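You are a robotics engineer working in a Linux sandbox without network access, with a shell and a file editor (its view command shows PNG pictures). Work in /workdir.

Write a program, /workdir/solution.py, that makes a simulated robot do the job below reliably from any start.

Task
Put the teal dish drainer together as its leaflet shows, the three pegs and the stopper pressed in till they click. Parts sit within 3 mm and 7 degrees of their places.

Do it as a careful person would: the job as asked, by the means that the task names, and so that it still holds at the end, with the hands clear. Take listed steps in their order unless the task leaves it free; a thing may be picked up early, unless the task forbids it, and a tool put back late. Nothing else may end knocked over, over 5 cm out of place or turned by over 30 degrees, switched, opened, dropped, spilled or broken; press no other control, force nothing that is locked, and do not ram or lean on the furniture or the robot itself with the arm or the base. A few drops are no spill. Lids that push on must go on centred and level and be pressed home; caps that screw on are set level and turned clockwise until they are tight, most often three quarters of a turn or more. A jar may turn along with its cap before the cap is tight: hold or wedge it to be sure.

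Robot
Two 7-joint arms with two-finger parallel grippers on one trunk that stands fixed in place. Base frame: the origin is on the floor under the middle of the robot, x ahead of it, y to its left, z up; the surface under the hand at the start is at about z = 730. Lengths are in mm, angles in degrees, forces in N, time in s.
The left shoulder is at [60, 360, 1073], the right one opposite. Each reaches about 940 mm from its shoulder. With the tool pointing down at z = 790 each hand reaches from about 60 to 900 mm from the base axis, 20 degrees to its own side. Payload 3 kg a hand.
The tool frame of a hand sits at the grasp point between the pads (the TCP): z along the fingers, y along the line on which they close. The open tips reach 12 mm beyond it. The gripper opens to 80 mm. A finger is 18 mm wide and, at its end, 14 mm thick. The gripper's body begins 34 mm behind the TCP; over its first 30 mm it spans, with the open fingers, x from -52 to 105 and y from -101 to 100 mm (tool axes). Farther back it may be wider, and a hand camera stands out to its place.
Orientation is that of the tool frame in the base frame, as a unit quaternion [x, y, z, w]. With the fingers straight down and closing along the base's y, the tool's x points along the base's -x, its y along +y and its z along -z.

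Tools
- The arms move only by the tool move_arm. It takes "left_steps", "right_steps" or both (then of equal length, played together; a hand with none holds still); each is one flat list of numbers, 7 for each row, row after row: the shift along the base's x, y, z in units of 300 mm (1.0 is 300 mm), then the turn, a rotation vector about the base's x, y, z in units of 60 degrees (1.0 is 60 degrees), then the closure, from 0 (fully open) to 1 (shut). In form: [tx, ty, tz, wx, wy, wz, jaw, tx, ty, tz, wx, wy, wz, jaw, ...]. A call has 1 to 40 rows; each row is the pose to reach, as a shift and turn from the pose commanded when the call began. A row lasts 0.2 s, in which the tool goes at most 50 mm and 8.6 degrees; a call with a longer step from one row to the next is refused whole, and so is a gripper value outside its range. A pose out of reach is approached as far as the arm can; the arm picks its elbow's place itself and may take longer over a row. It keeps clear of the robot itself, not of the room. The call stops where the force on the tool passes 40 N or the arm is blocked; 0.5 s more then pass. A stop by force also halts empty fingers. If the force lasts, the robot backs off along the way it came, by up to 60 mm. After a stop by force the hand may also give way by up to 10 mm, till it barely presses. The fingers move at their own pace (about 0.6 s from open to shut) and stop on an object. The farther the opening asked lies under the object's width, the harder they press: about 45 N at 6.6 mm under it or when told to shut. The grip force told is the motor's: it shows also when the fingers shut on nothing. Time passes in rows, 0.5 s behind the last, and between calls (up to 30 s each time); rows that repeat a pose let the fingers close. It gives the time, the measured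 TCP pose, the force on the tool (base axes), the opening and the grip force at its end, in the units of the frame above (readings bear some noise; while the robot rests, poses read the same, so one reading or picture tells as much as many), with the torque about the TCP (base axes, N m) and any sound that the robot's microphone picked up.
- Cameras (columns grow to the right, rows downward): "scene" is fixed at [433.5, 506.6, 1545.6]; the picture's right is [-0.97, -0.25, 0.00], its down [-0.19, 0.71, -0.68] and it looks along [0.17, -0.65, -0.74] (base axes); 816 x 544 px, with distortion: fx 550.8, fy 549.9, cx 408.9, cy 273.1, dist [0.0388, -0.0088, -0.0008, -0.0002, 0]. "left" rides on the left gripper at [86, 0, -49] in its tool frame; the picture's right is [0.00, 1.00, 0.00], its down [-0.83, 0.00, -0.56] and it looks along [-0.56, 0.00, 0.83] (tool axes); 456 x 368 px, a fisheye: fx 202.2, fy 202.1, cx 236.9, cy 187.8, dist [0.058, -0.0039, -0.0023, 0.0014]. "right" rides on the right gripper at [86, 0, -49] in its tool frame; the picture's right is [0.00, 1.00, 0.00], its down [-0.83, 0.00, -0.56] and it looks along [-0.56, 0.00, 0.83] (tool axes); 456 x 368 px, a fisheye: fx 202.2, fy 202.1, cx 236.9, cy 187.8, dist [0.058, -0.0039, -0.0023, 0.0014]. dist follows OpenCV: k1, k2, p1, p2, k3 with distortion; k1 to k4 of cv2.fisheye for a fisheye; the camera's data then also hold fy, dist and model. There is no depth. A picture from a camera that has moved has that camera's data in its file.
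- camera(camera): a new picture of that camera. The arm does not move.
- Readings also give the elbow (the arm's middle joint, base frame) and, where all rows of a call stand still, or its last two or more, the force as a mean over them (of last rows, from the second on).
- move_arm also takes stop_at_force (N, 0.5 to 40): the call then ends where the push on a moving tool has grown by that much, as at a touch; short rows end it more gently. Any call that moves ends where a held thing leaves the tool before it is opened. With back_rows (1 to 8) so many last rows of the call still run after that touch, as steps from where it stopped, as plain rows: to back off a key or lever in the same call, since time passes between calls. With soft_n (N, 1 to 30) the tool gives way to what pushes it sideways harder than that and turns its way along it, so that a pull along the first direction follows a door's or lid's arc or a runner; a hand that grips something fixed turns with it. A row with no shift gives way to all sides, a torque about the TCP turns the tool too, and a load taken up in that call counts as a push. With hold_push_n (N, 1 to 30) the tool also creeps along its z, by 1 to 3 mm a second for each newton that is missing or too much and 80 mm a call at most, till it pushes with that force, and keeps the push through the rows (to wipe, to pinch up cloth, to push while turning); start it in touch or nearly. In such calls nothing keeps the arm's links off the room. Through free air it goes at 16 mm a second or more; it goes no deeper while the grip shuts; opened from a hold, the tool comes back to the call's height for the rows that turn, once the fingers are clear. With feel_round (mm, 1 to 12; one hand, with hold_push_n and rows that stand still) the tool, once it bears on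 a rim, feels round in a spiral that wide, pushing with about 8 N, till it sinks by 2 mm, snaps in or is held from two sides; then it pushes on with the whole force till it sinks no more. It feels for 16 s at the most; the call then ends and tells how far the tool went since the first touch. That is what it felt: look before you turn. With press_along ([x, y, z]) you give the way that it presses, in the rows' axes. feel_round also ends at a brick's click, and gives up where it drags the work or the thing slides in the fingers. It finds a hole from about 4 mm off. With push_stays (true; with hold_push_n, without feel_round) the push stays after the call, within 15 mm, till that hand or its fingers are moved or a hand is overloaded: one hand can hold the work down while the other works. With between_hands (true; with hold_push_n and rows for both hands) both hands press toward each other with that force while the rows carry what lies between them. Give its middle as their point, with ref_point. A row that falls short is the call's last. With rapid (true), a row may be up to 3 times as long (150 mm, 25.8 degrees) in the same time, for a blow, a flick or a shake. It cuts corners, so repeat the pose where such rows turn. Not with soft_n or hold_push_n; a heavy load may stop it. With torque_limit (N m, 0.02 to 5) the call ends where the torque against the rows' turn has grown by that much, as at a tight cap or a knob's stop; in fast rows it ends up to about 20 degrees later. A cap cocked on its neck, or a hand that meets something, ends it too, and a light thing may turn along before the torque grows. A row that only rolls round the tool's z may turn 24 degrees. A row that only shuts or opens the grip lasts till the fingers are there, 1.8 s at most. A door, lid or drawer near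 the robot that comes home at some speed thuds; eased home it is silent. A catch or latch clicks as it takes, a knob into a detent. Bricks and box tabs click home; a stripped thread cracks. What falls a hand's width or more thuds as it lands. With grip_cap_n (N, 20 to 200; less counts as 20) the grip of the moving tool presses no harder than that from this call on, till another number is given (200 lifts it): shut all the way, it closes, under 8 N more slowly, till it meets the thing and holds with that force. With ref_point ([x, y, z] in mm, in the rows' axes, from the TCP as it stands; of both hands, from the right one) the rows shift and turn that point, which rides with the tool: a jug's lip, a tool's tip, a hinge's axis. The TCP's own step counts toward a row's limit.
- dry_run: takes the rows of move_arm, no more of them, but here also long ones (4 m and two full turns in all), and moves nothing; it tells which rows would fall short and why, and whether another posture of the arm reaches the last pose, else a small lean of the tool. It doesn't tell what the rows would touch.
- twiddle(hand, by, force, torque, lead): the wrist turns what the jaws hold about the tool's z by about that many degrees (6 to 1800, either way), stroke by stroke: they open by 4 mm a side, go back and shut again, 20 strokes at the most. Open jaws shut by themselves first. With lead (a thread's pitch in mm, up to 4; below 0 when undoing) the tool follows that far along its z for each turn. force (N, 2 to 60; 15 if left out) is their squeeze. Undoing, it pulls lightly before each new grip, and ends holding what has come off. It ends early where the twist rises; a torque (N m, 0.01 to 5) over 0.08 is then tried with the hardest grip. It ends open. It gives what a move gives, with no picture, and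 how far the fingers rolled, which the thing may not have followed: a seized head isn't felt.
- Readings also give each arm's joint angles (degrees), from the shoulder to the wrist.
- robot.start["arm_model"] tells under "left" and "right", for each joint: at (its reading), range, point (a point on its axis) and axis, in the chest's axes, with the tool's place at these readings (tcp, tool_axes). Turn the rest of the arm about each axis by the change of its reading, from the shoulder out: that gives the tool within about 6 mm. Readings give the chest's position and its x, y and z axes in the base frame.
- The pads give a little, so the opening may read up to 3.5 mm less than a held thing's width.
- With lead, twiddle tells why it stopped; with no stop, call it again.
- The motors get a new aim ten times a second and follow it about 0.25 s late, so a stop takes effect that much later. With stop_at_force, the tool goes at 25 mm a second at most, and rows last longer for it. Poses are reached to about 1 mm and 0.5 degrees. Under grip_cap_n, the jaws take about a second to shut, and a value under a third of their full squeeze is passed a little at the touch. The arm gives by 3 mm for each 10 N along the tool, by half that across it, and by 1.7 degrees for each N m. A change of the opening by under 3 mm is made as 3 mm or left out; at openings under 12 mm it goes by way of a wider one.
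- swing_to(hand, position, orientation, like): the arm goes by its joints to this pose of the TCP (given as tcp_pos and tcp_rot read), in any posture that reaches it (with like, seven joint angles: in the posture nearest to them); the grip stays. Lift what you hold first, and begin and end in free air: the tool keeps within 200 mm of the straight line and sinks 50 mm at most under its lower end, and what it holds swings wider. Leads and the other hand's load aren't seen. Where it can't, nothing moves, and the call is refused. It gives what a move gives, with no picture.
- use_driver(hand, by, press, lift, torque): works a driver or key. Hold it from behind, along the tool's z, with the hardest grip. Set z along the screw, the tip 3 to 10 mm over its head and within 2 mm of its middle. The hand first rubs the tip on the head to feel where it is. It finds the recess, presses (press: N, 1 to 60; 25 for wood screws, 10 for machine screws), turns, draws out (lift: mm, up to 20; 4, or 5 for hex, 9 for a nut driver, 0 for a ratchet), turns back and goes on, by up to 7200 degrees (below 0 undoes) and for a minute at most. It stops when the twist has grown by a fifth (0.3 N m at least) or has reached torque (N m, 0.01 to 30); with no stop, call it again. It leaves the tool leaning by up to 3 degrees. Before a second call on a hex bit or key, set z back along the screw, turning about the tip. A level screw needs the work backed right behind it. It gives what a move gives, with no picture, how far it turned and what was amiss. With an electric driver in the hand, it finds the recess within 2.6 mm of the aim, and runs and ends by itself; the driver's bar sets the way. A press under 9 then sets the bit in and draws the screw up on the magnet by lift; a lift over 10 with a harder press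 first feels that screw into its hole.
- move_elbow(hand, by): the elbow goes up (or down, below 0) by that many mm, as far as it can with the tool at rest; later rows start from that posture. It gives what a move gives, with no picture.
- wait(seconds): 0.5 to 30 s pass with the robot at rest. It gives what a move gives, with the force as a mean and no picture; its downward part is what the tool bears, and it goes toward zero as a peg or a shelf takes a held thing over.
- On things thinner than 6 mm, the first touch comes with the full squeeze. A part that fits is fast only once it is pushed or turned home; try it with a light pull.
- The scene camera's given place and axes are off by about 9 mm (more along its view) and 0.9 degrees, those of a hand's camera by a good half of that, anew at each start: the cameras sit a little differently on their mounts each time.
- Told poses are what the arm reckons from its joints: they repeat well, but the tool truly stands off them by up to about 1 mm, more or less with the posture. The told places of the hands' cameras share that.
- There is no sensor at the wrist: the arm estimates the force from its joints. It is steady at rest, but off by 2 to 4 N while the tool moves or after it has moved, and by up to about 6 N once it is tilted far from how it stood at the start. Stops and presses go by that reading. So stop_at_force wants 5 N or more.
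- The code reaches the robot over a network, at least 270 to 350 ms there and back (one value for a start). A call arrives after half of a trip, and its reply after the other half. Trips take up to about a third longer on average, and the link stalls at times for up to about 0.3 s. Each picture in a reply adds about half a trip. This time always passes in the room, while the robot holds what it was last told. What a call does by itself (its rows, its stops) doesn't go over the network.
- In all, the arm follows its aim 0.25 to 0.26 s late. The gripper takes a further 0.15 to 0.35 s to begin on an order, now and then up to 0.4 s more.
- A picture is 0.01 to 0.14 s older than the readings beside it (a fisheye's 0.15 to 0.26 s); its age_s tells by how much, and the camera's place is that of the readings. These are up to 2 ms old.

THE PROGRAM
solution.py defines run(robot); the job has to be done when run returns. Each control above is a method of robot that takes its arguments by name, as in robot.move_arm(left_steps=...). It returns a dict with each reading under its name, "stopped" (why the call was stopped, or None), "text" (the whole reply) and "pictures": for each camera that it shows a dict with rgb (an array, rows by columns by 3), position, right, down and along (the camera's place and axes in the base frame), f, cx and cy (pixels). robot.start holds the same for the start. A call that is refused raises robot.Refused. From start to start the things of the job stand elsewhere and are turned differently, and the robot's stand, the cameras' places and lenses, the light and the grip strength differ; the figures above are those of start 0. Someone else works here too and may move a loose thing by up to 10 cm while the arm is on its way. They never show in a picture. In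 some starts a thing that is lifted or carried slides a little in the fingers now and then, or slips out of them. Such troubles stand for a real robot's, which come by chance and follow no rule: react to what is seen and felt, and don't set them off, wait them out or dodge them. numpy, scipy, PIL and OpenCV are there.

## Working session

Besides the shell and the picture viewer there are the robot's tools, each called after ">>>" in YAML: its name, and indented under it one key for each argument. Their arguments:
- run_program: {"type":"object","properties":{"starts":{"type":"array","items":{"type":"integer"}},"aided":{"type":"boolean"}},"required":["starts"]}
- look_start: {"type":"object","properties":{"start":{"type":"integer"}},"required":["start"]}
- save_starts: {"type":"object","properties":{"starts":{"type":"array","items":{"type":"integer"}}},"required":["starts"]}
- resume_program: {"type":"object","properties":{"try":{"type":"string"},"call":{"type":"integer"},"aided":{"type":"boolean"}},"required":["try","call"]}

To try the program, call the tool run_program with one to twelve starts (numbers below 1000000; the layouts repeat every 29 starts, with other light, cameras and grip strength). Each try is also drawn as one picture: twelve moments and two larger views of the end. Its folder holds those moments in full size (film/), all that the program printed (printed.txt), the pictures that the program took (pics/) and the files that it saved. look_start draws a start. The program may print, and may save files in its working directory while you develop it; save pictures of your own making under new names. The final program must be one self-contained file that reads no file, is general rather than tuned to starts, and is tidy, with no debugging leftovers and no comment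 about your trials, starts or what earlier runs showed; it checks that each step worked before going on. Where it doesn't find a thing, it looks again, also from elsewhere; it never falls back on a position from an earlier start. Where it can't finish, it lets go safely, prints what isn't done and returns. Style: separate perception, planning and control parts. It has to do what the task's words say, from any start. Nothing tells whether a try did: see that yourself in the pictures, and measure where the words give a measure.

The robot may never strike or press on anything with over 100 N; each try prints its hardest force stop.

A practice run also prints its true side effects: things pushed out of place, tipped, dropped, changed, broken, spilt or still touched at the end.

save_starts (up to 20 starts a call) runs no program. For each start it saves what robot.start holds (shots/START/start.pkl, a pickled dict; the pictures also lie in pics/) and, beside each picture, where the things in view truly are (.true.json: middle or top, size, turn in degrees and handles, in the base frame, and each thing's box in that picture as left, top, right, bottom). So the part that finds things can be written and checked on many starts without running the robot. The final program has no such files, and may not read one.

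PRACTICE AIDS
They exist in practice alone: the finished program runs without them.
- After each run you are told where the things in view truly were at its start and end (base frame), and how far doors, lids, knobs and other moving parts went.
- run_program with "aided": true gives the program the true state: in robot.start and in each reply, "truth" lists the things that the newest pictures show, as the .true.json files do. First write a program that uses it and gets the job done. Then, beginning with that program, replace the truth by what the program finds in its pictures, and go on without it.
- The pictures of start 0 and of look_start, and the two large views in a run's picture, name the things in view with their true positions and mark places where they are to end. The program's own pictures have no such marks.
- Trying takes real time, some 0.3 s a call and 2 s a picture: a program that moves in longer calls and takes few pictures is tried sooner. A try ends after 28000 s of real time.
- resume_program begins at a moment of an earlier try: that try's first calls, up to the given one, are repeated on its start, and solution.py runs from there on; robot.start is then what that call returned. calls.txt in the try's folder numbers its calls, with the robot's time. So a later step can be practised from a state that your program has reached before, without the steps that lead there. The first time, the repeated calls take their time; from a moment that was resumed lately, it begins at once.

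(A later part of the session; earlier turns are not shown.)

```bash
cd /workdir && wc -l src/*.py dev/*.py && ls runs | tail -20
```

```text
   261 src/a_head.py
   192 src/b_models.py
   229 src/c_vision.py
   257 src/d_world.py
   305 src/e_plan.py
    85 src/f_rig.py
   291 src/g_job.py
    33 dev/cam.py
  1620 dev/drainer.py
    44 dev/ex.py
    87 dev/fitdev.py
    44 dev/gbase.py
    57 dev/harness.py
    50 dev/ph.py
    14 dev/sheet.py
     4 dev/sol_dev.py
    22 dev/t_plan.py
     5 dev/t_world.py
    65 dev/tools.py
  3665 total
004_start8
005_start8
006_start8
007_start0
008_start100
008_start101
008_start102
008_start103
008_start104
008_start105
008_start106
008_start107
008_start108
008_start109
009_start100
010_start100
011_start100
012_start100
013_start100
014_start100
```

```bash
cd /workdir && cat src/a_head.py src/b_models.py
```

```text
"""Assembles the teal dish drainer in the order of its leaflet.

The file has five parts: geometry, the models of the kit and the hand, perception (pictures to poses),
planning (poses to grasps and routes), and control (moves, and the job itself).
Lengths are in mm and poses are 4 x 4 matrices in the robot's base frame, unless a name says otherwise.
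"""
import copy
import itertools
from dataclasses import dataclass, field
from functools import cache, cached_property

import cv2
import numpy as np
from scipy import fft, ndimage
from scipy.spatial import ConvexHull
from scipy.spatial.transform import Rotation


# ======================================================================================================
# Geometry
# ======================================================================================================

UP = np.array([0.0, 0.0, 1.0])


def unit(vectors):
    vectors = np.asarray(vectors, float)
    return vectors / (np.linalg.norm(vectors, axis=-1, keepdims=True) + 1e-12)


def frame(position=(0, 0, 0), axes=np.eye(3)):
    pose = np.eye(4)
    pose[:3, :3], pose[:3, 3] = axes, position
    return pose


def shift(x=0.0, y=0.0, z=0.0):
    return frame((x, y, z))


def turn(axis, degrees):
    """A turn about 'x', 'y', 'z' or a given direction."""
    axis = np.eye(3)["xyz".index(axis)] if isinstance(axis, str) else unit(axis)
    return frame(axes=cv2.Rodrigues(axis * np.radians(degrees))[0])


def level(x, y, z, yaw=0.0):
    return shift(x, y, z) @ turn("z", yaw)


def nudge(delta):
    """The pose for a small change: a shift, then a rotation vector in radians."""
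    return frame(delta[:3], cv2.Rodrigues(np.array(delta[3:], float))[0])


def inverse(pose):
    return frame(-pose[:3, :3].T @ pose[:3, 3], pose[:3, :3].T)


def carry(pose, points):
    return np.asarray(points, float) @ pose[:3, :3].T + pose[:3, 3]


def yaw_of(pose):
    return np.degrees(np.arctan2(pose[1, 0], pose[0, 0]))


def tilt_of(pose):
    return np.degrees(np.arccos(np.clip(pose[2, 2], -1, 1)))


def wrap(degrees, period=360):
    return (degrees + period / 2) % period - period / 2


def rotation_between(start, goal):
    """The rotation vector, in degrees about the base's axes, that turns one pose into the other."""
    return Rotation.from_matrix(goal[:3, :3] @ start[:3, :3].T).as_rotvec(degrees=True)


def gap(a, b):
    return float(np.linalg.norm(a[:3, 3] - b[:3, 3]))


def grid(*axes):
    return np.stack(np.meshgrid(*axes, indexing="ij"), -1).reshape(-1, len(axes))


def box(xs, ys, zs):
    return grid(xs, ys, zs).astype(float)


def ring(radius, z, centre=(0, 0), count=32):
    angles = np.arange(count) * 2 * np.pi / count
    return np.column_stack([centre[0] + radius * np.cos(angles), centre[1] + radius * np.sin(angles),
                            np.full(count, float(z))])


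def lathe(profile, centre=(0, 0), count=32):
    """Corners of a solid of revolution, from (radius, z) pairs."""
    return np.vstack([ring(radius, z, centre, count) for radius, z in profile])


def rounded_rectangle(half_x, half_y, radius, z):
    angles = np.radians(np.arange(0, 360, 90)[:, None] + np.linspace(0, 90, 5)).ravel()
    signs = np.repeat([[1, 1], [-1, 1], [-1, -1], [1, -1]], 5, axis=0)
    xy = signs * [half_x - radius, half_y - radius] + radius * np.column_stack([np.cos(angles), np.sin(angles)])
    return np.column_stack([xy, np.full(len(xy), float(z))])


def plate(half_outline, thickness):
    """Corners of an upright plate, from the (x, z) outline of its right half."""
    return np.array([(side * x, face * thickness / 2, z)
                     for x, z in half_outline for side in (-1, 1) for face in (-1, 1)])


def along_line(corners, spacing):
    """Evenly spread points on a polyline, with the index of the stretch that each lies on."""
    ends = np.concatenate([[0], np.cumsum(np.linalg.norm(np.diff(corners, axis=0), axis=1))])
    count = max(1, round(ends[-1] / spacing))
    at = (np.arange(count) + 0.5) * ends[-1] / count
    points = np.column_stack([np.interp(at, ends, corners[:, k]) for k in range(3)])
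    return points, np.searchsorted(ends, at) - 1


class Solid:
    """A convex solid."""

    def __init__(self, corners):
        self.hull = ConvexHull(corners)
        self.corners = self.hull.points[self.hull.vertices]
        self.planes = np.unique(self.hull.equations.round(5), axis=0)
        self.middle = (self.corners.min(0) + self.corners.max(0)) / 2
        self.radius = np.linalg.norm(self.corners - self.middle, axis=1).max()

    def at(self, pose):
        moved = copy.copy(self)
        moved.corners, moved.middle = carry(pose, self.corners), carry(pose, self.middle)
        moved.planes = self.planes @ inverse(pose)
        return moved

    def span(self, places):
        """The heights of its underside and its top over each (x, y); the first is the greater beside it."""
        rise = self.planes[:, 2] + 1e-7
        heights = -(places @ self.planes[:, :2].T + self.planes[:, 3]) / rise
        return heights[:, rise < 0].max(1), heights[:, rise > 0].min(1)

    def edges(self):
        """Each edge as its two ends and the normals of the faces that meet there."""
        normals = self.hull.equations[:, :3]
        for face, (corners, neighbours) in enumerate(zip(self.hull.simplices, self.hull.neighbors)):
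            for k, other in enumerate(neighbours):
                if other > face and normals[face] @ normals[other] < 0.99999:
                    start, end = self.hull.points[np.delete(corners, k)]
                    yield start, end, normals[face], normals[other]

    def skin(self, spacing):
        """Points all over the surface."""
        points = [self.corners]
        for a, b, c in self.hull.points[self.hull.simplices]:
            count = int(np.linalg.norm([b - a, c - a, c - b], axis=1).max() / spacing * 2) + 2
            share = grid(*[np.linspace(0, 1, count)] * 2)
            points.append(a + share[share.sum(1) < 1.001] @ np.array([b - a, c - a]))
        points = np.vstack(points)
        points = points[np.argsort(-np.abs(points - self.middle).sum(1))]
        return points[np.unique(np.round(points / spacing), axis=0, return_index=True)[1]]

    def hides(self, eye, points, grow):
        """Which of the points lie in or behind the solid, grown by a margin, as seen from the eye."""
        rays = points - eye
        nearest = np.clip(rays @ (self.middle - eye) / (rays * rays).sum(1), 0, 1)
        close = np.linalg.norm(eye + nearest[:, None] * rays - self.middle, axis=1) < self.radius + 2 * abs(grow)
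        outside = self.planes[:, :3] @ eye + self.planes[:, 3] - grow
        close &= outside.max() > 0
        if close.any():
            rate = rays[close] @ self.planes[:, :3].T + 1e-9
            share = -outside / rate
            close[close] = np.where(rate < 0, share, 0).max(1) < np.where(rate > 0, share, 1).min(1).clip(max=1)
        return close


class Shape:
    """A rigid thing as convex solids, with samples of the edges that a camera can pick out.

    A sample is a row of point, tangent, the normals of the two faces that meet there, and a flag
    for creases; an edge that is no crease shows only where it forms the outline.
    """

    def __init__(self, spacing=4.0):
        self.spacing = spacing
        self.solids = []
        self.samples = np.zeros((0, 13))

    def solid(self, corners, edges=True):
        self.solids.append(Solid(corners))
        return self.contour(corners) if edges else self

    def contour(self, corners):
        """The edges of a convex solid, without its bulk."""
        owed = 0.0
        for start, end, first, second in Solid(corners).edges():
            crease = first @ second < 0.8
            length = np.linalg.norm(end - start)
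            if crease and length < self.spacing:
                owed += length
                if owed < self.spacing:
                    continue
                owed -= self.spacing
            self._add(along_line(np.array([start, end]), self.spacing)[0], unit(end - start), first, second, crease)
        return self

    def mark(self, corners, wall=0, spacing=None, closed=True):
        """A level edge, counterclockwise. It shows from above (wall 0), or only where the wall that
        belongs to it is seen: one that faces outward (1) or inward (-1)."""
        corners = np.vstack([corners, corners[:1]]) if closed else np.array(corners, float)
        points, stretch = along_line(corners, spacing or self.spacing)
        tangents = unit(np.diff(corners, axis=0))[stretch]
        facing = unit(wall * np.cross(tangents, UP) - 0.08 * UP) if wall else UP
        self._add(points, tangents, facing, facing, True)
        return self

    def join(self, other, pose):
        directions = (other.samples[:, 3:12].reshape(-1, 3) @ pose[:3, :3].T).reshape(-1, 9)
        moved = np.column_stack([carry(pose, other.samples[:, :3]), directions, other.samples[:, 12]])
        self.samples = np.vstack([self.samples, moved])
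        self.solids += [solid.at(pose) for solid in other.solids]
        return self

    def _add(self, points, tangents, first, second, crease):
        columns = [np.broadcast_to(column, points.shape) for column in (points, tangents, first, second)]
        self.samples = np.vstack([self.samples, np.column_stack(columns + [np.full(len(points), crease)])])

    @cached_property
    def corners(self):
        return np.vstack([solid.corners for solid in self.solids])

    @cached_property
    def skin(self):
        return np.vstack([solid.skin(5.0) for solid in self.solids])

    def section(self, places, z):
        """Which of the (x, y) lie inside it at this height."""
        spans = [solid.span(places) for solid in self.solids]
        return np.any([(low <= z) & (z <= high) for low, high in spans], axis=0)

    def hides(self, eye, points, grow):
        hidden = np.zeros(len(points), bool)
        for solid in self.solids:
            hidden |= solid.hides(eye, points, grow)
        return hidden

    def shown(self, eye):
        """The edge samples that can be seen from the eye."""
        sight = unit(eye - self.samples[:, :3])
        first, second = (sight * self.samples[:, 6:9]).sum(1), (sight * self.samples[:, 9:12]).sum(1)
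        outline = (first > 0) != (second > 0)
        samples = self.samples[outline | ((self.samples[:, 12] > 0) & (np.minimum(first, second) > 0.06))]
        lifted = samples[:, :3] + 0.4 * unit(samples[:, 6:9] + samples[:, 9:12])
        return samples[~self.hides(eye, lifted, -0.1)]


# ======================================================================================================
# Models of the kit and the hand. A part's frame lies in the middle of its underside, z up.
# ======================================================================================================

FLOOR = 7.5
RAIL_HEIGHT = 18.0
RAIL_HOLES = (-76, -56, -28, 0, 28, 56, 76)
RAIL_PLACES = ((-52, 72), (-52, -8))
SOCKETS = ((-112, -66), (-40, -66), (32, -66))
SOCKET_TOP = 20.7
DRAIN, DRAIN_TOP = (112, -74), 12.9
POT_PLACE, CUP_PLACE, FENCE_TOP = (100, -18), (100, 58), 14.4
PINS = tuple((x + end, y) for x, y in RAIL_PLACES for end in (RAIL_HOLES[0], RAIL_HOLES[-1]))


def base_outline():
    return Shape(8).mark(rounded_rectangle(147.7, 102.8, 13.3, 20.1), wall=-1)


def base_shape():
    shape = base_outline().solid(box((-148, 148), (-103, 103), (0, FLOOR - 0.5)), edges=False)
    for side in (-1, 1):
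        shape.solid(box((side * 145, side * 147.5), (-96, 96), (0, 19.7)), edges=False)
        shape.solid(box((-141, 141), (side * 100, side * 102.5), (0, 19.7)), edges=False)
    for centre, bore, radius, top in [(at, 5.5, 10.7, SOCKET_TOP) for at in SOCKETS] + [(DRAIN, 8.6, 13.1, DRAIN_TOP)]:
        shape.solid(lathe([(radius - 0.6, FLOOR), (radius - 0.6, top - 0.5)], centre, 12), edges=False)
        shape.mark(ring(bore, top, centre), wall=-1 if centre == DRAIN else 0, spacing=2.2)
        shape.mark(ring(radius, top, centre), wall=1, spacing=3).mark(ring(radius, FLOOR, centre), wall=1, spacing=3)
    for z in (FLOOR, FENCE_TOP):
        shape.mark(ring(24.1, z, POT_PLACE), wall=-1, spacing=5).mark(ring(26.5, z, POT_PLACE), wall=1, spacing=5)
    for half, wall in ((30.1, -1), (32.8, 1)):
        for side in (-1, 1):
            fence = side * np.array([(13, -half), (half, -half), (half, half), (13, half)]) + CUP_PLACE
            shape.mark(np.column_stack([fence, np.full(4, FLOOR)]), wall=wall, spacing=5, closed=False)
    for pin in PINS:
        shape.solid(lathe([(2.2, FLOOR), (2.2, 17)], pin, 8), edges=False)
        shape.mark(ring(2.7, FLOOR, pin), wall=1, spacing=1.7)
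    return shape


def rail_shape():
    shape = Shape(6).solid(box((-86, 86), (-10, 10), (0, RAIL_HEIGHT)))
    for x in RAIL_HOLES:
        shape.mark(ring(3.4, RAIL_HEIGHT, (x, 0)), spacing=1.8)
    return shape


def divider_shape():
    arc = [(52 * np.cos(a), 35 + 48 * np.sin(a)) for a in np.linspace(0, np.pi / 2, 13)]
    shape = Shape(4).solid(plate([(52, 15)] + arc, 6))
    for x in (-40, 40):
        shape.solid(lathe([(2, 0), (3, 1.5), (3, 15)], (x, 0), 12))
    return shape


def peg_shape():
    dome = [(7 * np.cos(a), 88 + 7 * np.sin(a)) for a in np.radians([0, 25, 50, 75])]
    return Shape(3).solid(lathe([(7, 14)] + dome, count=24)).solid(lathe([(5, 0), (5, 14)], count=24))


def stopper_shape():
    return Shape(2).solid(lathe([(12, 7), (12, 18)])).solid(lathe([(8, 0), (8, 7)]))


def pot_shape():
    return Shape(3).solid(lathe([(23, 0), (23, 60)], count=48)).mark(ring(20, 60), spacing=3)


def rib_shape():
    """The two pairs of ribs in the cup that guide the partition."""
    shape = Shape(4)
    for x, y in grid((-1, 1), (-1, 1)):
        shape.solid(box((x * 21.5, x * 26), (y * 2, y * 4.4), (3, 79)))
    return shape


def cup_shape():
    shape = Shape(4).contour(np.vstack([rounded_rectangle(29, 29, 5, z) for z in (0, 85)]))
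    for quarter in range(4):
        shape.solid(carry(turn("z", 90 * quarter), box((26.2, 28.8), (-26.5, 26.5), (0, 85))), edges=False)
    return shape.mark(rounded_rectangle(26, 26, 2.5, 85))


def partition_shape():
    return Shape(3).solid(plate([(22, 0), (25, 5), (25, 88), (15, 100)], 3))


def block_shape(half_x, half_y, height):
    return Shape(6).solid(box((-half_x, half_x), (-half_y, half_y), (0, height)))


def slotted_block_shape():
    shape = block_shape(33, 22, 6)
    for side in (-1, 1):
        shape.solid(box((-33, 33), (side * 2, side * 13.5), (6, 26)))
    return shape


def leaflet_shape():
    """The leaflet on its stand; its foot runs along x, and it leans back toward y."""
    return Shape(12).solid([(x, y, z) for x in (-210, 210) for y, z in ((0, 2.5), (140, 265), (188, 2.5))])


def leaflet_foot_shape():
    return Shape().solid(box((-210, 210), (0, 50), (0, 5)), edges=False).mark([(-210, 0, 2), (210, 0, 2)], closed=False)


def hand_solids(opening):
    """Corners, in the tool frame, of the two fingers' solids and of the rest of the hand."""
    fingers = []
    for side in (-1, 1):
        def across(near, far):
            return side * (opening / 2 + near), side * (opening / 2 + far)
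        fingers.append(box((-9, 9), across(0, 14), (-7, 11.5)))
        fingers.append(np.vstack([box((-9, 9), across(7, 14), (-7,)), box((-10.5, 10.5), across(11, 25.5), (-21, -36))]))
    rest = [np.vstack([box((-19, 19), (-97, 97), (-34,)), box((-23, 23), (-101, 101), (-42,)),
                       box((-31, 31), (-101, 101), (-112,))]),
            box((-53, -20), (-17, 17), (-83, -44)),
            np.array([(x, y, -z) for x, z in ((100, 48), (115, 69), (94, 84), (74, 61)) for y in (-17, 17)]),
            np.vstack([box((85,), (-6, 6), (-66, -79)), box((25,), (-6, 6), (-88, -101))]),
            lathe([(47, -104), (47, -260)], count=12),
            box((-40, 40), (-96, 96), (-162, -112))]
    return fingers, rest


@cache
def hand_shape(opening, own_view=False):
    """The hand; its own camera sees no more of it than the fingers and the palm."""
    fingers, rest = hand_solids(opening)
    shape = Shape()
    for corners in fingers + (rest[:1] if own_view else rest):
        shape.solid(corners, edges=False)
    return shape


@dataclass(frozen=True)
class Handling:
    """How a part is gripped across its y axis and set in."""
    width: float
    heights: tuple              # of the grasp point over its underside, the best first
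    openings: tuple             # to take it with, the best first
    release: float              # opening to let it go with
    entry: float                # how far it sinks from the first touch to its seat
    offsets: tuple = (0,)       # of the grasp point along its x axis
    clicks: bool = False


@dataclass(frozen=True, eq=False)
class Kind:
    """A kind of thing."""
    name: str
    shape: Shape
    period: float               # the turn after which it looks the same; 0 if it is round
    cues: tuple = ()            # the picture layers and heights by which it is found
    sure: float = 0.5           # the support from which it counts as found
    handling: Handling = None
    riders: tuple = ()          # the parts that come standing in it, with their places
    count: int = 1


STOPPER = Kind("stopper", stopper_shape(), 0, (("edges", 18), ("grey", 14)), 0.55,
               Handling(24, (21,), (44, 32), 28, 7, clicks=True))
RAIL = Kind("rail", rail_shape(), 180, (("edges", RAIL_HEIGHT),), 0.6,
            Handling(20, (15, 17.5), (38, 30, 25), 24, 11, (0, -20, 20, -40, 40, -60, 60)), count=2)
DIVIDER = Kind("divider", divider_shape(), 180, handling=Handling(6, (72.5,), (24, 16), 13, 15))
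PEG = Kind("peg", peg_shape(), 0, handling=Handling(14, (72, 80, 88), (34, 24), 22, 14, clicks=True))
POT = Kind("brush pot", pot_shape(), 0, (("edges", 60),), 0.5, Handling(46, (44, 52, 60), (68, 56), 52, 7))
CUP = Kind("cutlery cup", cup_shape(), 90, (("edges", 85),), 0.5, Handling(58, (68, 76, 84), (80, 68), 64, 7))
PARTITION = Kind("partition", partition_shape(), 180, handling=Handling(3, (80, 90), (24, 14), 13, 76))
DIVIDER_BLOCK = Kind("divider block", block_shape(58, 95, 22), 180, (("edges", 22), ("grey", 55)), 0.55,
                     riders=tuple((DIVIDER, shift(0, y, 7)) for y in range(-80, 81, 40)))
PEG_BLOCK = Kind("peg block", block_shape(62, 18, 20), 180, (("edges", 20), ("grey", 30), ("grey", 55)), 0.55,
                 riders=tuple((PEG, shift(x, 0, 6)) for x in (-45, 0, 45)))
SLOTTED_BLOCK = Kind("slotted block", slotted_block_shape(), 180, (("orange", 40), ("orange", 80)), 0.48,
                     riders=((PARTITION, shift(0, 0, 6)),))
BASE = Kind("base", base_shape(), 360, (("teal", 5),), 0.55)
LEAFLET = Kind("leaflet", leaflet_shape(), 360, (("edges", 2), ("grey", 2)), 0.45)
LOOSE_KINDS = (CUP, POT, DIVIDER_BLOCK, SLOTTED_BLOCK, RAIL, PEG_BLOCK, STOPPER)
BASE_OUTLINE, RIBS = base_outline(), rib_shape()

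# The leaflet's steps in their order: the part, what it goes into, and its seats there.
STEPS = (
    (STOPPER, BASE, [shift(*DRAIN, DRAIN_TOP - 7)]),
    (RAIL, BASE, [shift(*at, FLOOR) for at in RAIL_PLACES]),
    (DIVIDER, BASE, [level(*np.mean(RAIL_PLACES, 0) + (x, 0), FLOOR + 3, 90) for x in RAIL_HOLES[1:-1]]),
    (PEG, BASE, [shift(*at, SOCKET_TOP - 14) for at in SOCKETS]),
    (POT, BASE, [shift(*POT_PLACE, FLOOR)]),
    (CUP, BASE, [shift(*CUP_PLACE, FLOOR)]),
    (PARTITION, CUP, [shift(0, 0, 3)]),
)
```

```bash
cd /workdir && cat src/e_plan.py
```

```text
# ======================================================================================================
# Planning: reach, clearance, routes, grasps and viewpoints
# ======================================================================================================

SIDES = {"left": 1, "right": -1}
SHOULDERS = {side: np.array([60.0, 360.0 * sign, 1073.0]) for side, sign in SIDES.items()}
UPPER_ARM, FOREARM, WRIST_OFFSET, TOOL_LENGTH = 326.0, 393.0, 88.0, 207.0
LONGEST_REACH = 712.0
ROLL_RANGE, ROLL_MIDDLE = 150.0, -45.0      # of the left hand's yaw against the arm's bearing
DOWN = turn("y", 180)
CAMERA = frame((86, 0, -49), np.array([[0, 1, 0], [-0.8277, 0, -0.5612], [-0.5612, 0, 0.8277]]).T)
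MARGINS = (1, 2, 4, 8, 13)
SAG = 22.0                                  # room under a carried part, in case it slides in the fingers
ARM_GAP = 25.0
DRAG_OPENING = 56.0


def other(side):
    return "left" if side == "right" else "right"


def tool_pose(position, yaw=0.0, lean=0.0):
    """The hand pointing down with its camera behind it; a lean swings the fingers forward."""
    return level(*position, yaw) @ turn("y", -lean) @ DOWN


def raised(pose, by):
    return shift(z=by) @ pose


def at_height(pose, z):
    return raised(pose, z - pose[2, 3])


def rest_pose(side):
    return tool_pose((450, 430 * SIDES[side], 1050))


def wrist_of(side, pose):
    """The wrist's centre, in the posture that brings it nearest to the shoulder."""
    axis = pose[:3, 2]
    flange = pose[:3, 3] - TOOL_LENGTH * axis
    inward = SHOULDERS[side] - flange
    return flange + WRIST_OFFSET * unit(inward - (inward @ axis) * axis)


def heading(side, pose):
    """The hand's yaw, counted so that the last joint has no stop between two reachable headings."""
    x, y = (pose[:3, 3] - SHOULDERS[side])[:2]
    middle = np.degrees(np.arctan2(y, x)) + ROLL_MIDDLE * SIDES[side]
    upright = (pose @ DOWN)[:3, :3]
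    yaw = np.degrees(np.arctan2(upright[1, 0] - upright[0, 1], upright[0, 0] + upright[1, 1]))
    return middle + wrap(yaw - middle), abs(wrap(yaw - middle))


def strain(side, pose):
    """How near the arm is to its limits: 0 at ease, up to 2 at the limits, infinite beyond them."""
    stretch, twist = np.linalg.norm(wrist_of(side, pose) - SHOULDERS[side]), heading(side, pose)[1]
    if not 240 < stretch < LONGEST_REACH or twist > ROLL_RANGE:
        return np.inf
    return max(0, 1 - (LONGEST_REACH - stretch) / 40) + max(0, 1 - (ROLL_RANGE - twist) / 30)


def arm_spheres(side, pose):
    """Centres and radii of spheres that enclose the hand and the forearm."""
    hand = np.array([(0, -30, -15, 38), (0, 30, -15, 38), (95, 0, -65, 32), (-35, 0, -63, 28), (0, -50, -137, 58),
                     (0, 50, -137, 58), (0, 0, -TOOL_LENGTH, 75)] + [(0, y, -73, 48) for y in (-70, -25, 25, 70)])
    wrist, shoulder = wrist_of(side, pose), SHOULDERS[side]
    length, line = np.linalg.norm(wrist - shoulder), unit(wrist - shoulder)
    along = min(UPPER_ARM, (length ** 2 + UPPER_ARM ** 2 - FOREARM ** 2) / (2 * length))
    elbow = shoulder + along * line + np.sqrt(UPPER_ARM ** 2 - along ** 2) * unit(UP - line[2] * line)
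    return np.vstack([carry(pose, hand[:, :3]), np.linspace(wrist, elbow, 5)]), np.append(hand[:, 3], [75] * 5)


def arm_gap(spheres, others):
    distances = np.linalg.norm(spheres[0][:, None] - others[0], axis=2)
    return (distances - spheres[1][:, None] - others[1]).min()


@cache
def hand_points(opening):
    """Points on the fingers, and on the rest of the hand."""
    fingers, rest = hand_solids(opening)
    return np.vstack([Solid(corners).skin(2.5) for corners in fingers]), palm_points()


@cache
def palm_points():
    return np.vstack([Solid(corners).skin(7.0) for corners in hand_solids(0)[1]])


class Relief:
    """The height of everything on the table, in cells of a millimetre."""
    ORIGIN, SIZE = np.array([250, -750]), np.array([950, 1400])

    def __init__(self, world, without=()):
        heights = np.zeros(self.SIZE, np.float32)
        clutter = np.kron(ndimage.maximum_filter(world.clutter, 5), np.ones((int(CELL), int(CELL))))
        x, y = (np.array([AREA_X[0], AREA_Y[0]]) - self.ORIGIN).astype(int)
        heights[x:x + clutter.shape[0], y:y + clutter.shape[1]] = clutter
        heights += TABLE
        for shape, pose in world.bodies(without):
            for solid in (solid.at(pose) for solid in shape.solids):
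                low, high = self.cells(solid.corners.min(0)), self.cells(solid.corners.max(0))
                cells = grid(np.arange(low[0], high[0] + 1), np.arange(low[1], high[1] + 1))
                under, top = solid.span(cells + self.ORIGIN)
                np.maximum.at(heights, tuple(cells[top >= under].T), top[top >= under].astype(np.float32))
        self.grown = {}
        for smaller, margin in itertools.pairwise((0,) + MARGINS):
            disc = cv2.getStructuringElement(cv2.MORPH_ELLIPSE, (2 * (margin - smaller) + 1,) * 2)
            heights = self.grown[margin] = cv2.dilate(heights, disc)

    def cells(self, points):
        return np.clip(np.round(points[..., :2] - self.ORIGIN).astype(int), 0, self.SIZE - 1)

    def room(self, points, headroom):
        """The widest of the margins that the points keep to all sides; 0 if they keep none."""
        cells, lowest = tuple(self.cells(points).T), points[:, 2] - headroom
        return next((margin for margin in MARGINS[::-1] if (lowest > self.grown[margin][cells]).all()), 0)

    def crowding(self, pose, opening):
        """A cost for how tightly the hand fits at a pose, and on the way straight down to it."""
        fingers, rest = hand_points(round(opening))
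        finger_room = self.room(carry(pose, fingers), 1.0)
        palm_room = finger_room and self.room(carry(pose, rest), 4.0)
        return 3 / finger_room + 12 / palm_room if palm_room >= 4 else np.inf


def glide(side, start, goal, stride=45.0):
    """The poses on a straight move, a row apart, turning the way that the last joint allows."""
    yaws = heading(side, start)[0], heading(side, goal)[0]
    first, last = (turn("z", -yaw) @ pose for yaw, pose in zip(yaws, (start, goal)))
    swing = rotation_between(first, last)
    count = int(max(gap(start, goal) / stride, (abs(yaws[1] - yaws[0]) + np.linalg.norm(swing)) / 7.5)) + 1
    poses = []
    for share in np.arange(1, count + 1) / count:
        pose = turn("z", np.interp(share, (0, 1), yaws)) @ turn(swing, share * np.linalg.norm(swing)) @ first
        poses.append(frame(start[:3, 3] + share * (goal - start)[:3, 3], pose[:3, :3]))
    return poses


def route(side, start, goal, relief, opening, other_arm, load=None):
    """Corners of a way that goes straight up from the start, across clear of everything, and straight down
    to the goal; None if there is none. `load` holds the points of a carried part, in the tool frame."""
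    hand = np.vstack(hand_points(round(opening)))[::3]

    def free(corners):
        if not all(np.isfinite(strain(side, pose)) for pose in corners[1:]):
            return False
        for pose in [corners[0]] + [p for pair in itertools.pairwise(corners) for p in glide(side, *pair, 15)]:
            if relief.room(carry(pose, hand), 15) < 8 or arm_gap(arm_spheres(side, pose), other_arm) < ARM_GAP:
                return False
            if load is not None and relief.room(carry(pose, load), SAG) < 8:
                return False
            if np.linalg.norm(wrist_of(side, pose) - SHOULDERS[side]) > LONGEST_REACH + 3:
                return False
        return True

    def drawn_in(pose, by):
        return frame(by * unit((SHOULDERS[side] - pose[:3, 3]) * [1, 1, 0])) @ pose

    ends = start[2, 3], goal[2, 3]
    for detour in (0, 80, 160):
        for z in np.arange(min(ends), max(*ends, 1010) + 20, 15):
            first, last = at_height(start, max(z, ends[0])), at_height(goal, max(z, ends[1]))
            corners = [first, drawn_in(first, detour), drawn_in(last, detour), last] if detour else [first, last]
            if free(corners):
                return corners + [goal]
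    return None


@dataclass
class Transfer:
    """One way to take a part and to put it into a seat."""
    cost: float
    side: str
    part: Thing
    grip: np.ndarray        # the tool's pose in the part's frame
    opening: float
    goal: np.ndarray        # the part's place in its new host: the seat, or the seat turned round


@dataclass
class Drag:
    """One way to slide a rail over the table, under the tips of the open fingers."""
    cost: float
    side: str
    part: Thing
    touch: np.ndarray       # the tool's pose in the part's frame
    goal: np.ndarray


def grips(kind, leans):
    """The ways to hold a kind of part, each with a cost."""
    handling = kind.handling
    for spin, lean in grid(np.arange(0, 360, kind.period or 15), leans):
        for (rank, height), offset in itertools.product(enumerate(handling.heights), handling.offsets):
            yield 0.5 * rank + abs(lean) / 12 + abs(offset) / 25, tool_pose((offset, 0, height), spin, lean)


class Judge:
    """Rates poses of the hands over one relief, and remembers its ratings."""

    def __init__(self, relief):
        self.relief, self.known = relief, {}

    def cost(self, side, pose, opening):
        key = side, opening, (pose.round(2) + 0.0).tobytes()
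            cost = strain(side, pose)
            if np.isfinite(cost):
                cost += strain(side, raised(pose, 70)) + self.relief.crowding(pose, opening)
            self.known[key] = cost

    def takings(self, kind, pose, leans=(0, -10, 10, -20, 20, -30, 30)):
        """The feasible ways to take a part that stands at a pose: cost, side, grip and opening."""
        for (cost, grip), side in itertools.product(grips(kind, leans), SIDES):
            tool = pose @ grip
            crowding, opening = min((self.cost(side, tool, opening) + 0.6 * rank, opening)
                                    for rank, opening in enumerate(kind.handling.openings))
            if np.isfinite(crowding):
                yield cost + crowding + max(0, -tool[1, 3] * SIDES[side]) / 100, side, grip, opening

    def setting(self, side, kind, grip, seat, yaw_before):
        """The best turn about its z axis for a held part to go into a seat: the cost, and that turn."""
        ways = []
        for spin in np.arange(0, 360, 180 if kind.period else 15):
            tool = seat @ turn("z", spin) @ grip
            cost = self.cost(side, tool, kind.handling.width + 1)
            ways.append((cost + abs(heading(side, tool)[0] - yaw_before) / 150 if np.isfinite(cost) else cost, spin))
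        return min(ways)


def transfers(world, parts, host, seat):
    """The ways to bring one of the parts into a seat, the best first."""
    judge, found = Judge(Relief(world)), []
    for part in parts:
        for cost, side, grip, opening in judge.takings(part.kind, part.pose):
            more, spin = judge.setting(side, part.kind, grip, host.pose @ seat, heading(side, part.pose @ grip)[0])
            if np.isfinite(more):
                found.append(Transfer(cost + more, side, part, grip, opening, seat @ turn("z", spin)))
    return sorted(found, key=lambda transfer: transfer.cost)


def slide(start, goal, stride):
    """The level poses on a straight slide from one to another."""
    yaw = wrap(yaw_of(goal) - yaw_of(start))
    count = int((gap(start, goal) + 1.5 * abs(yaw)) / stride) + 1
    return [frame(share * (goal - start)[:3, 3]) @ start @ turn("z", share * yaw)
            for share in np.arange(1, count + 1) / count]


def drags(world, rails):
    """The ways to slide one of the rails to where a hand can take it easily, the best first."""
    found = []
    for rail in rails:
        judge, start = Judge(Relief(world, [rail])), rail.pose
        foot = RAIL.shape.skin[RAIL.shape.skin[:, 2] < 0.1] + 3 * UP
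        touches = [(abs(lean) / 25 + abs(offset) / 25, side,
                    shift(offset, 0, RAIL_HEIGHT) @ tool_pose((0, 0, 0), spin, lean) @ shift(-9 * np.sign(lean), 0, -12))
                   for side, offset, spin, lean in itertools.product(SIDES, (0, -30, 30), (-90, 90), range(-35, 36, 7))]
        touches = [(cost + judge.cost(side, start @ touch, DRAG_OPENING), side, touch) for cost, side, touch in touches]
        touches = sorted((way for way in touches if np.isfinite(way[0])), key=lambda way: way[0])
        for length, bearing, spin in itertools.product((25, 50, 80, 120, 170), range(0, 360, 20), (0, -20, 20)):
            goal = frame(turn("z", bearing)[:3, 0] * length) @ start @ turn("z", spin)
            way = slide(start, goal, 12)
            rooms = [judge.relief.room(carry(pose, foot), 0) for pose in way] if touches else [0]
            if min(rooms) < 4 or rooms[-1] < 8 or not 380 < goal[0, 3] < 900 or abs(goal[1, 3]) > 400:
                continue
            pressing = next((entry for entry in touches if all(
                np.isfinite(judge.cost(entry[1], pose @ entry[2], DRAG_OPENING)) for pose in way)), None)
            taking = pressing and min((way[0] for way in judge.takings(RAIL, goal, (0, -20, 20))), default=None)
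            if taking:
                found.append(Drag(pressing[0] + 1.5 * taking + length / 60 + abs(spin) / 25, pressing[1], rail, pressing[2], goal))
    return sorted(found, key=lambda drag: drag.cost)


def aimed(target, yaw, lean, distance, below_axis=0.0):
    """The tool's pose at which its camera has the target that far off, some degrees under its axis."""
    camera = tool_pose((0, 0, 0), yaw, lean) @ CAMERA
    sight = (camera @ turn("x", -below_axis))[:3, 2]
    return tool_pose(np.asarray(target) - distance * sight - camera[:3, 3], yaw, lean)


def viewpoints(side, kind, pose, holder, world, relief):
    """Poses from which a hand's camera sees a part from the side while the other hand, at the pose
    `holder`, holds it. The best come first."""
    middle = carry(pose, (0, 0, 0.4 * kind.shape.corners[:, 2].max()))
    blockers = [(hand_shape(round(kind.handling.width)), holder)] + world.bodies()
    other_arm, found = arm_spheres(other(side), holder), []
    for yaw, (lean, below_axis), distance in itertools.product(range(0, 360, 15), ((8, -12), (25, -2)), (270, 320, 380)):
        tool = aimed(middle, yaw, lean, distance, below_axis)
        cost = strain(side, tool)
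        if np.isinf(cost) or arm_gap(arm_spheres(side, tool), other_arm) < ARM_GAP + 10:
            continue
        if relief.room(carry(tool, np.vstack(hand_points(80))), 20) == MARGINS[-1]:
            eye = (tool @ CAMERA)[:3, 3]
            points = carry(pose, kind.shape.shown(carry(inverse(pose), eye))[:, :3])
            seen = 1 - hidden(eye, points, blockers, 1).mean()
            sideways = min(0.85, abs(unit((eye - middle)[:2]) @ holder[:2, 1]))
            found.append((cost + distance / 100 - 4 * seen - 3 * sideways, tool))
    return [tool for _, tool in sorted(found, key=lambda pair: pair[0])]
```

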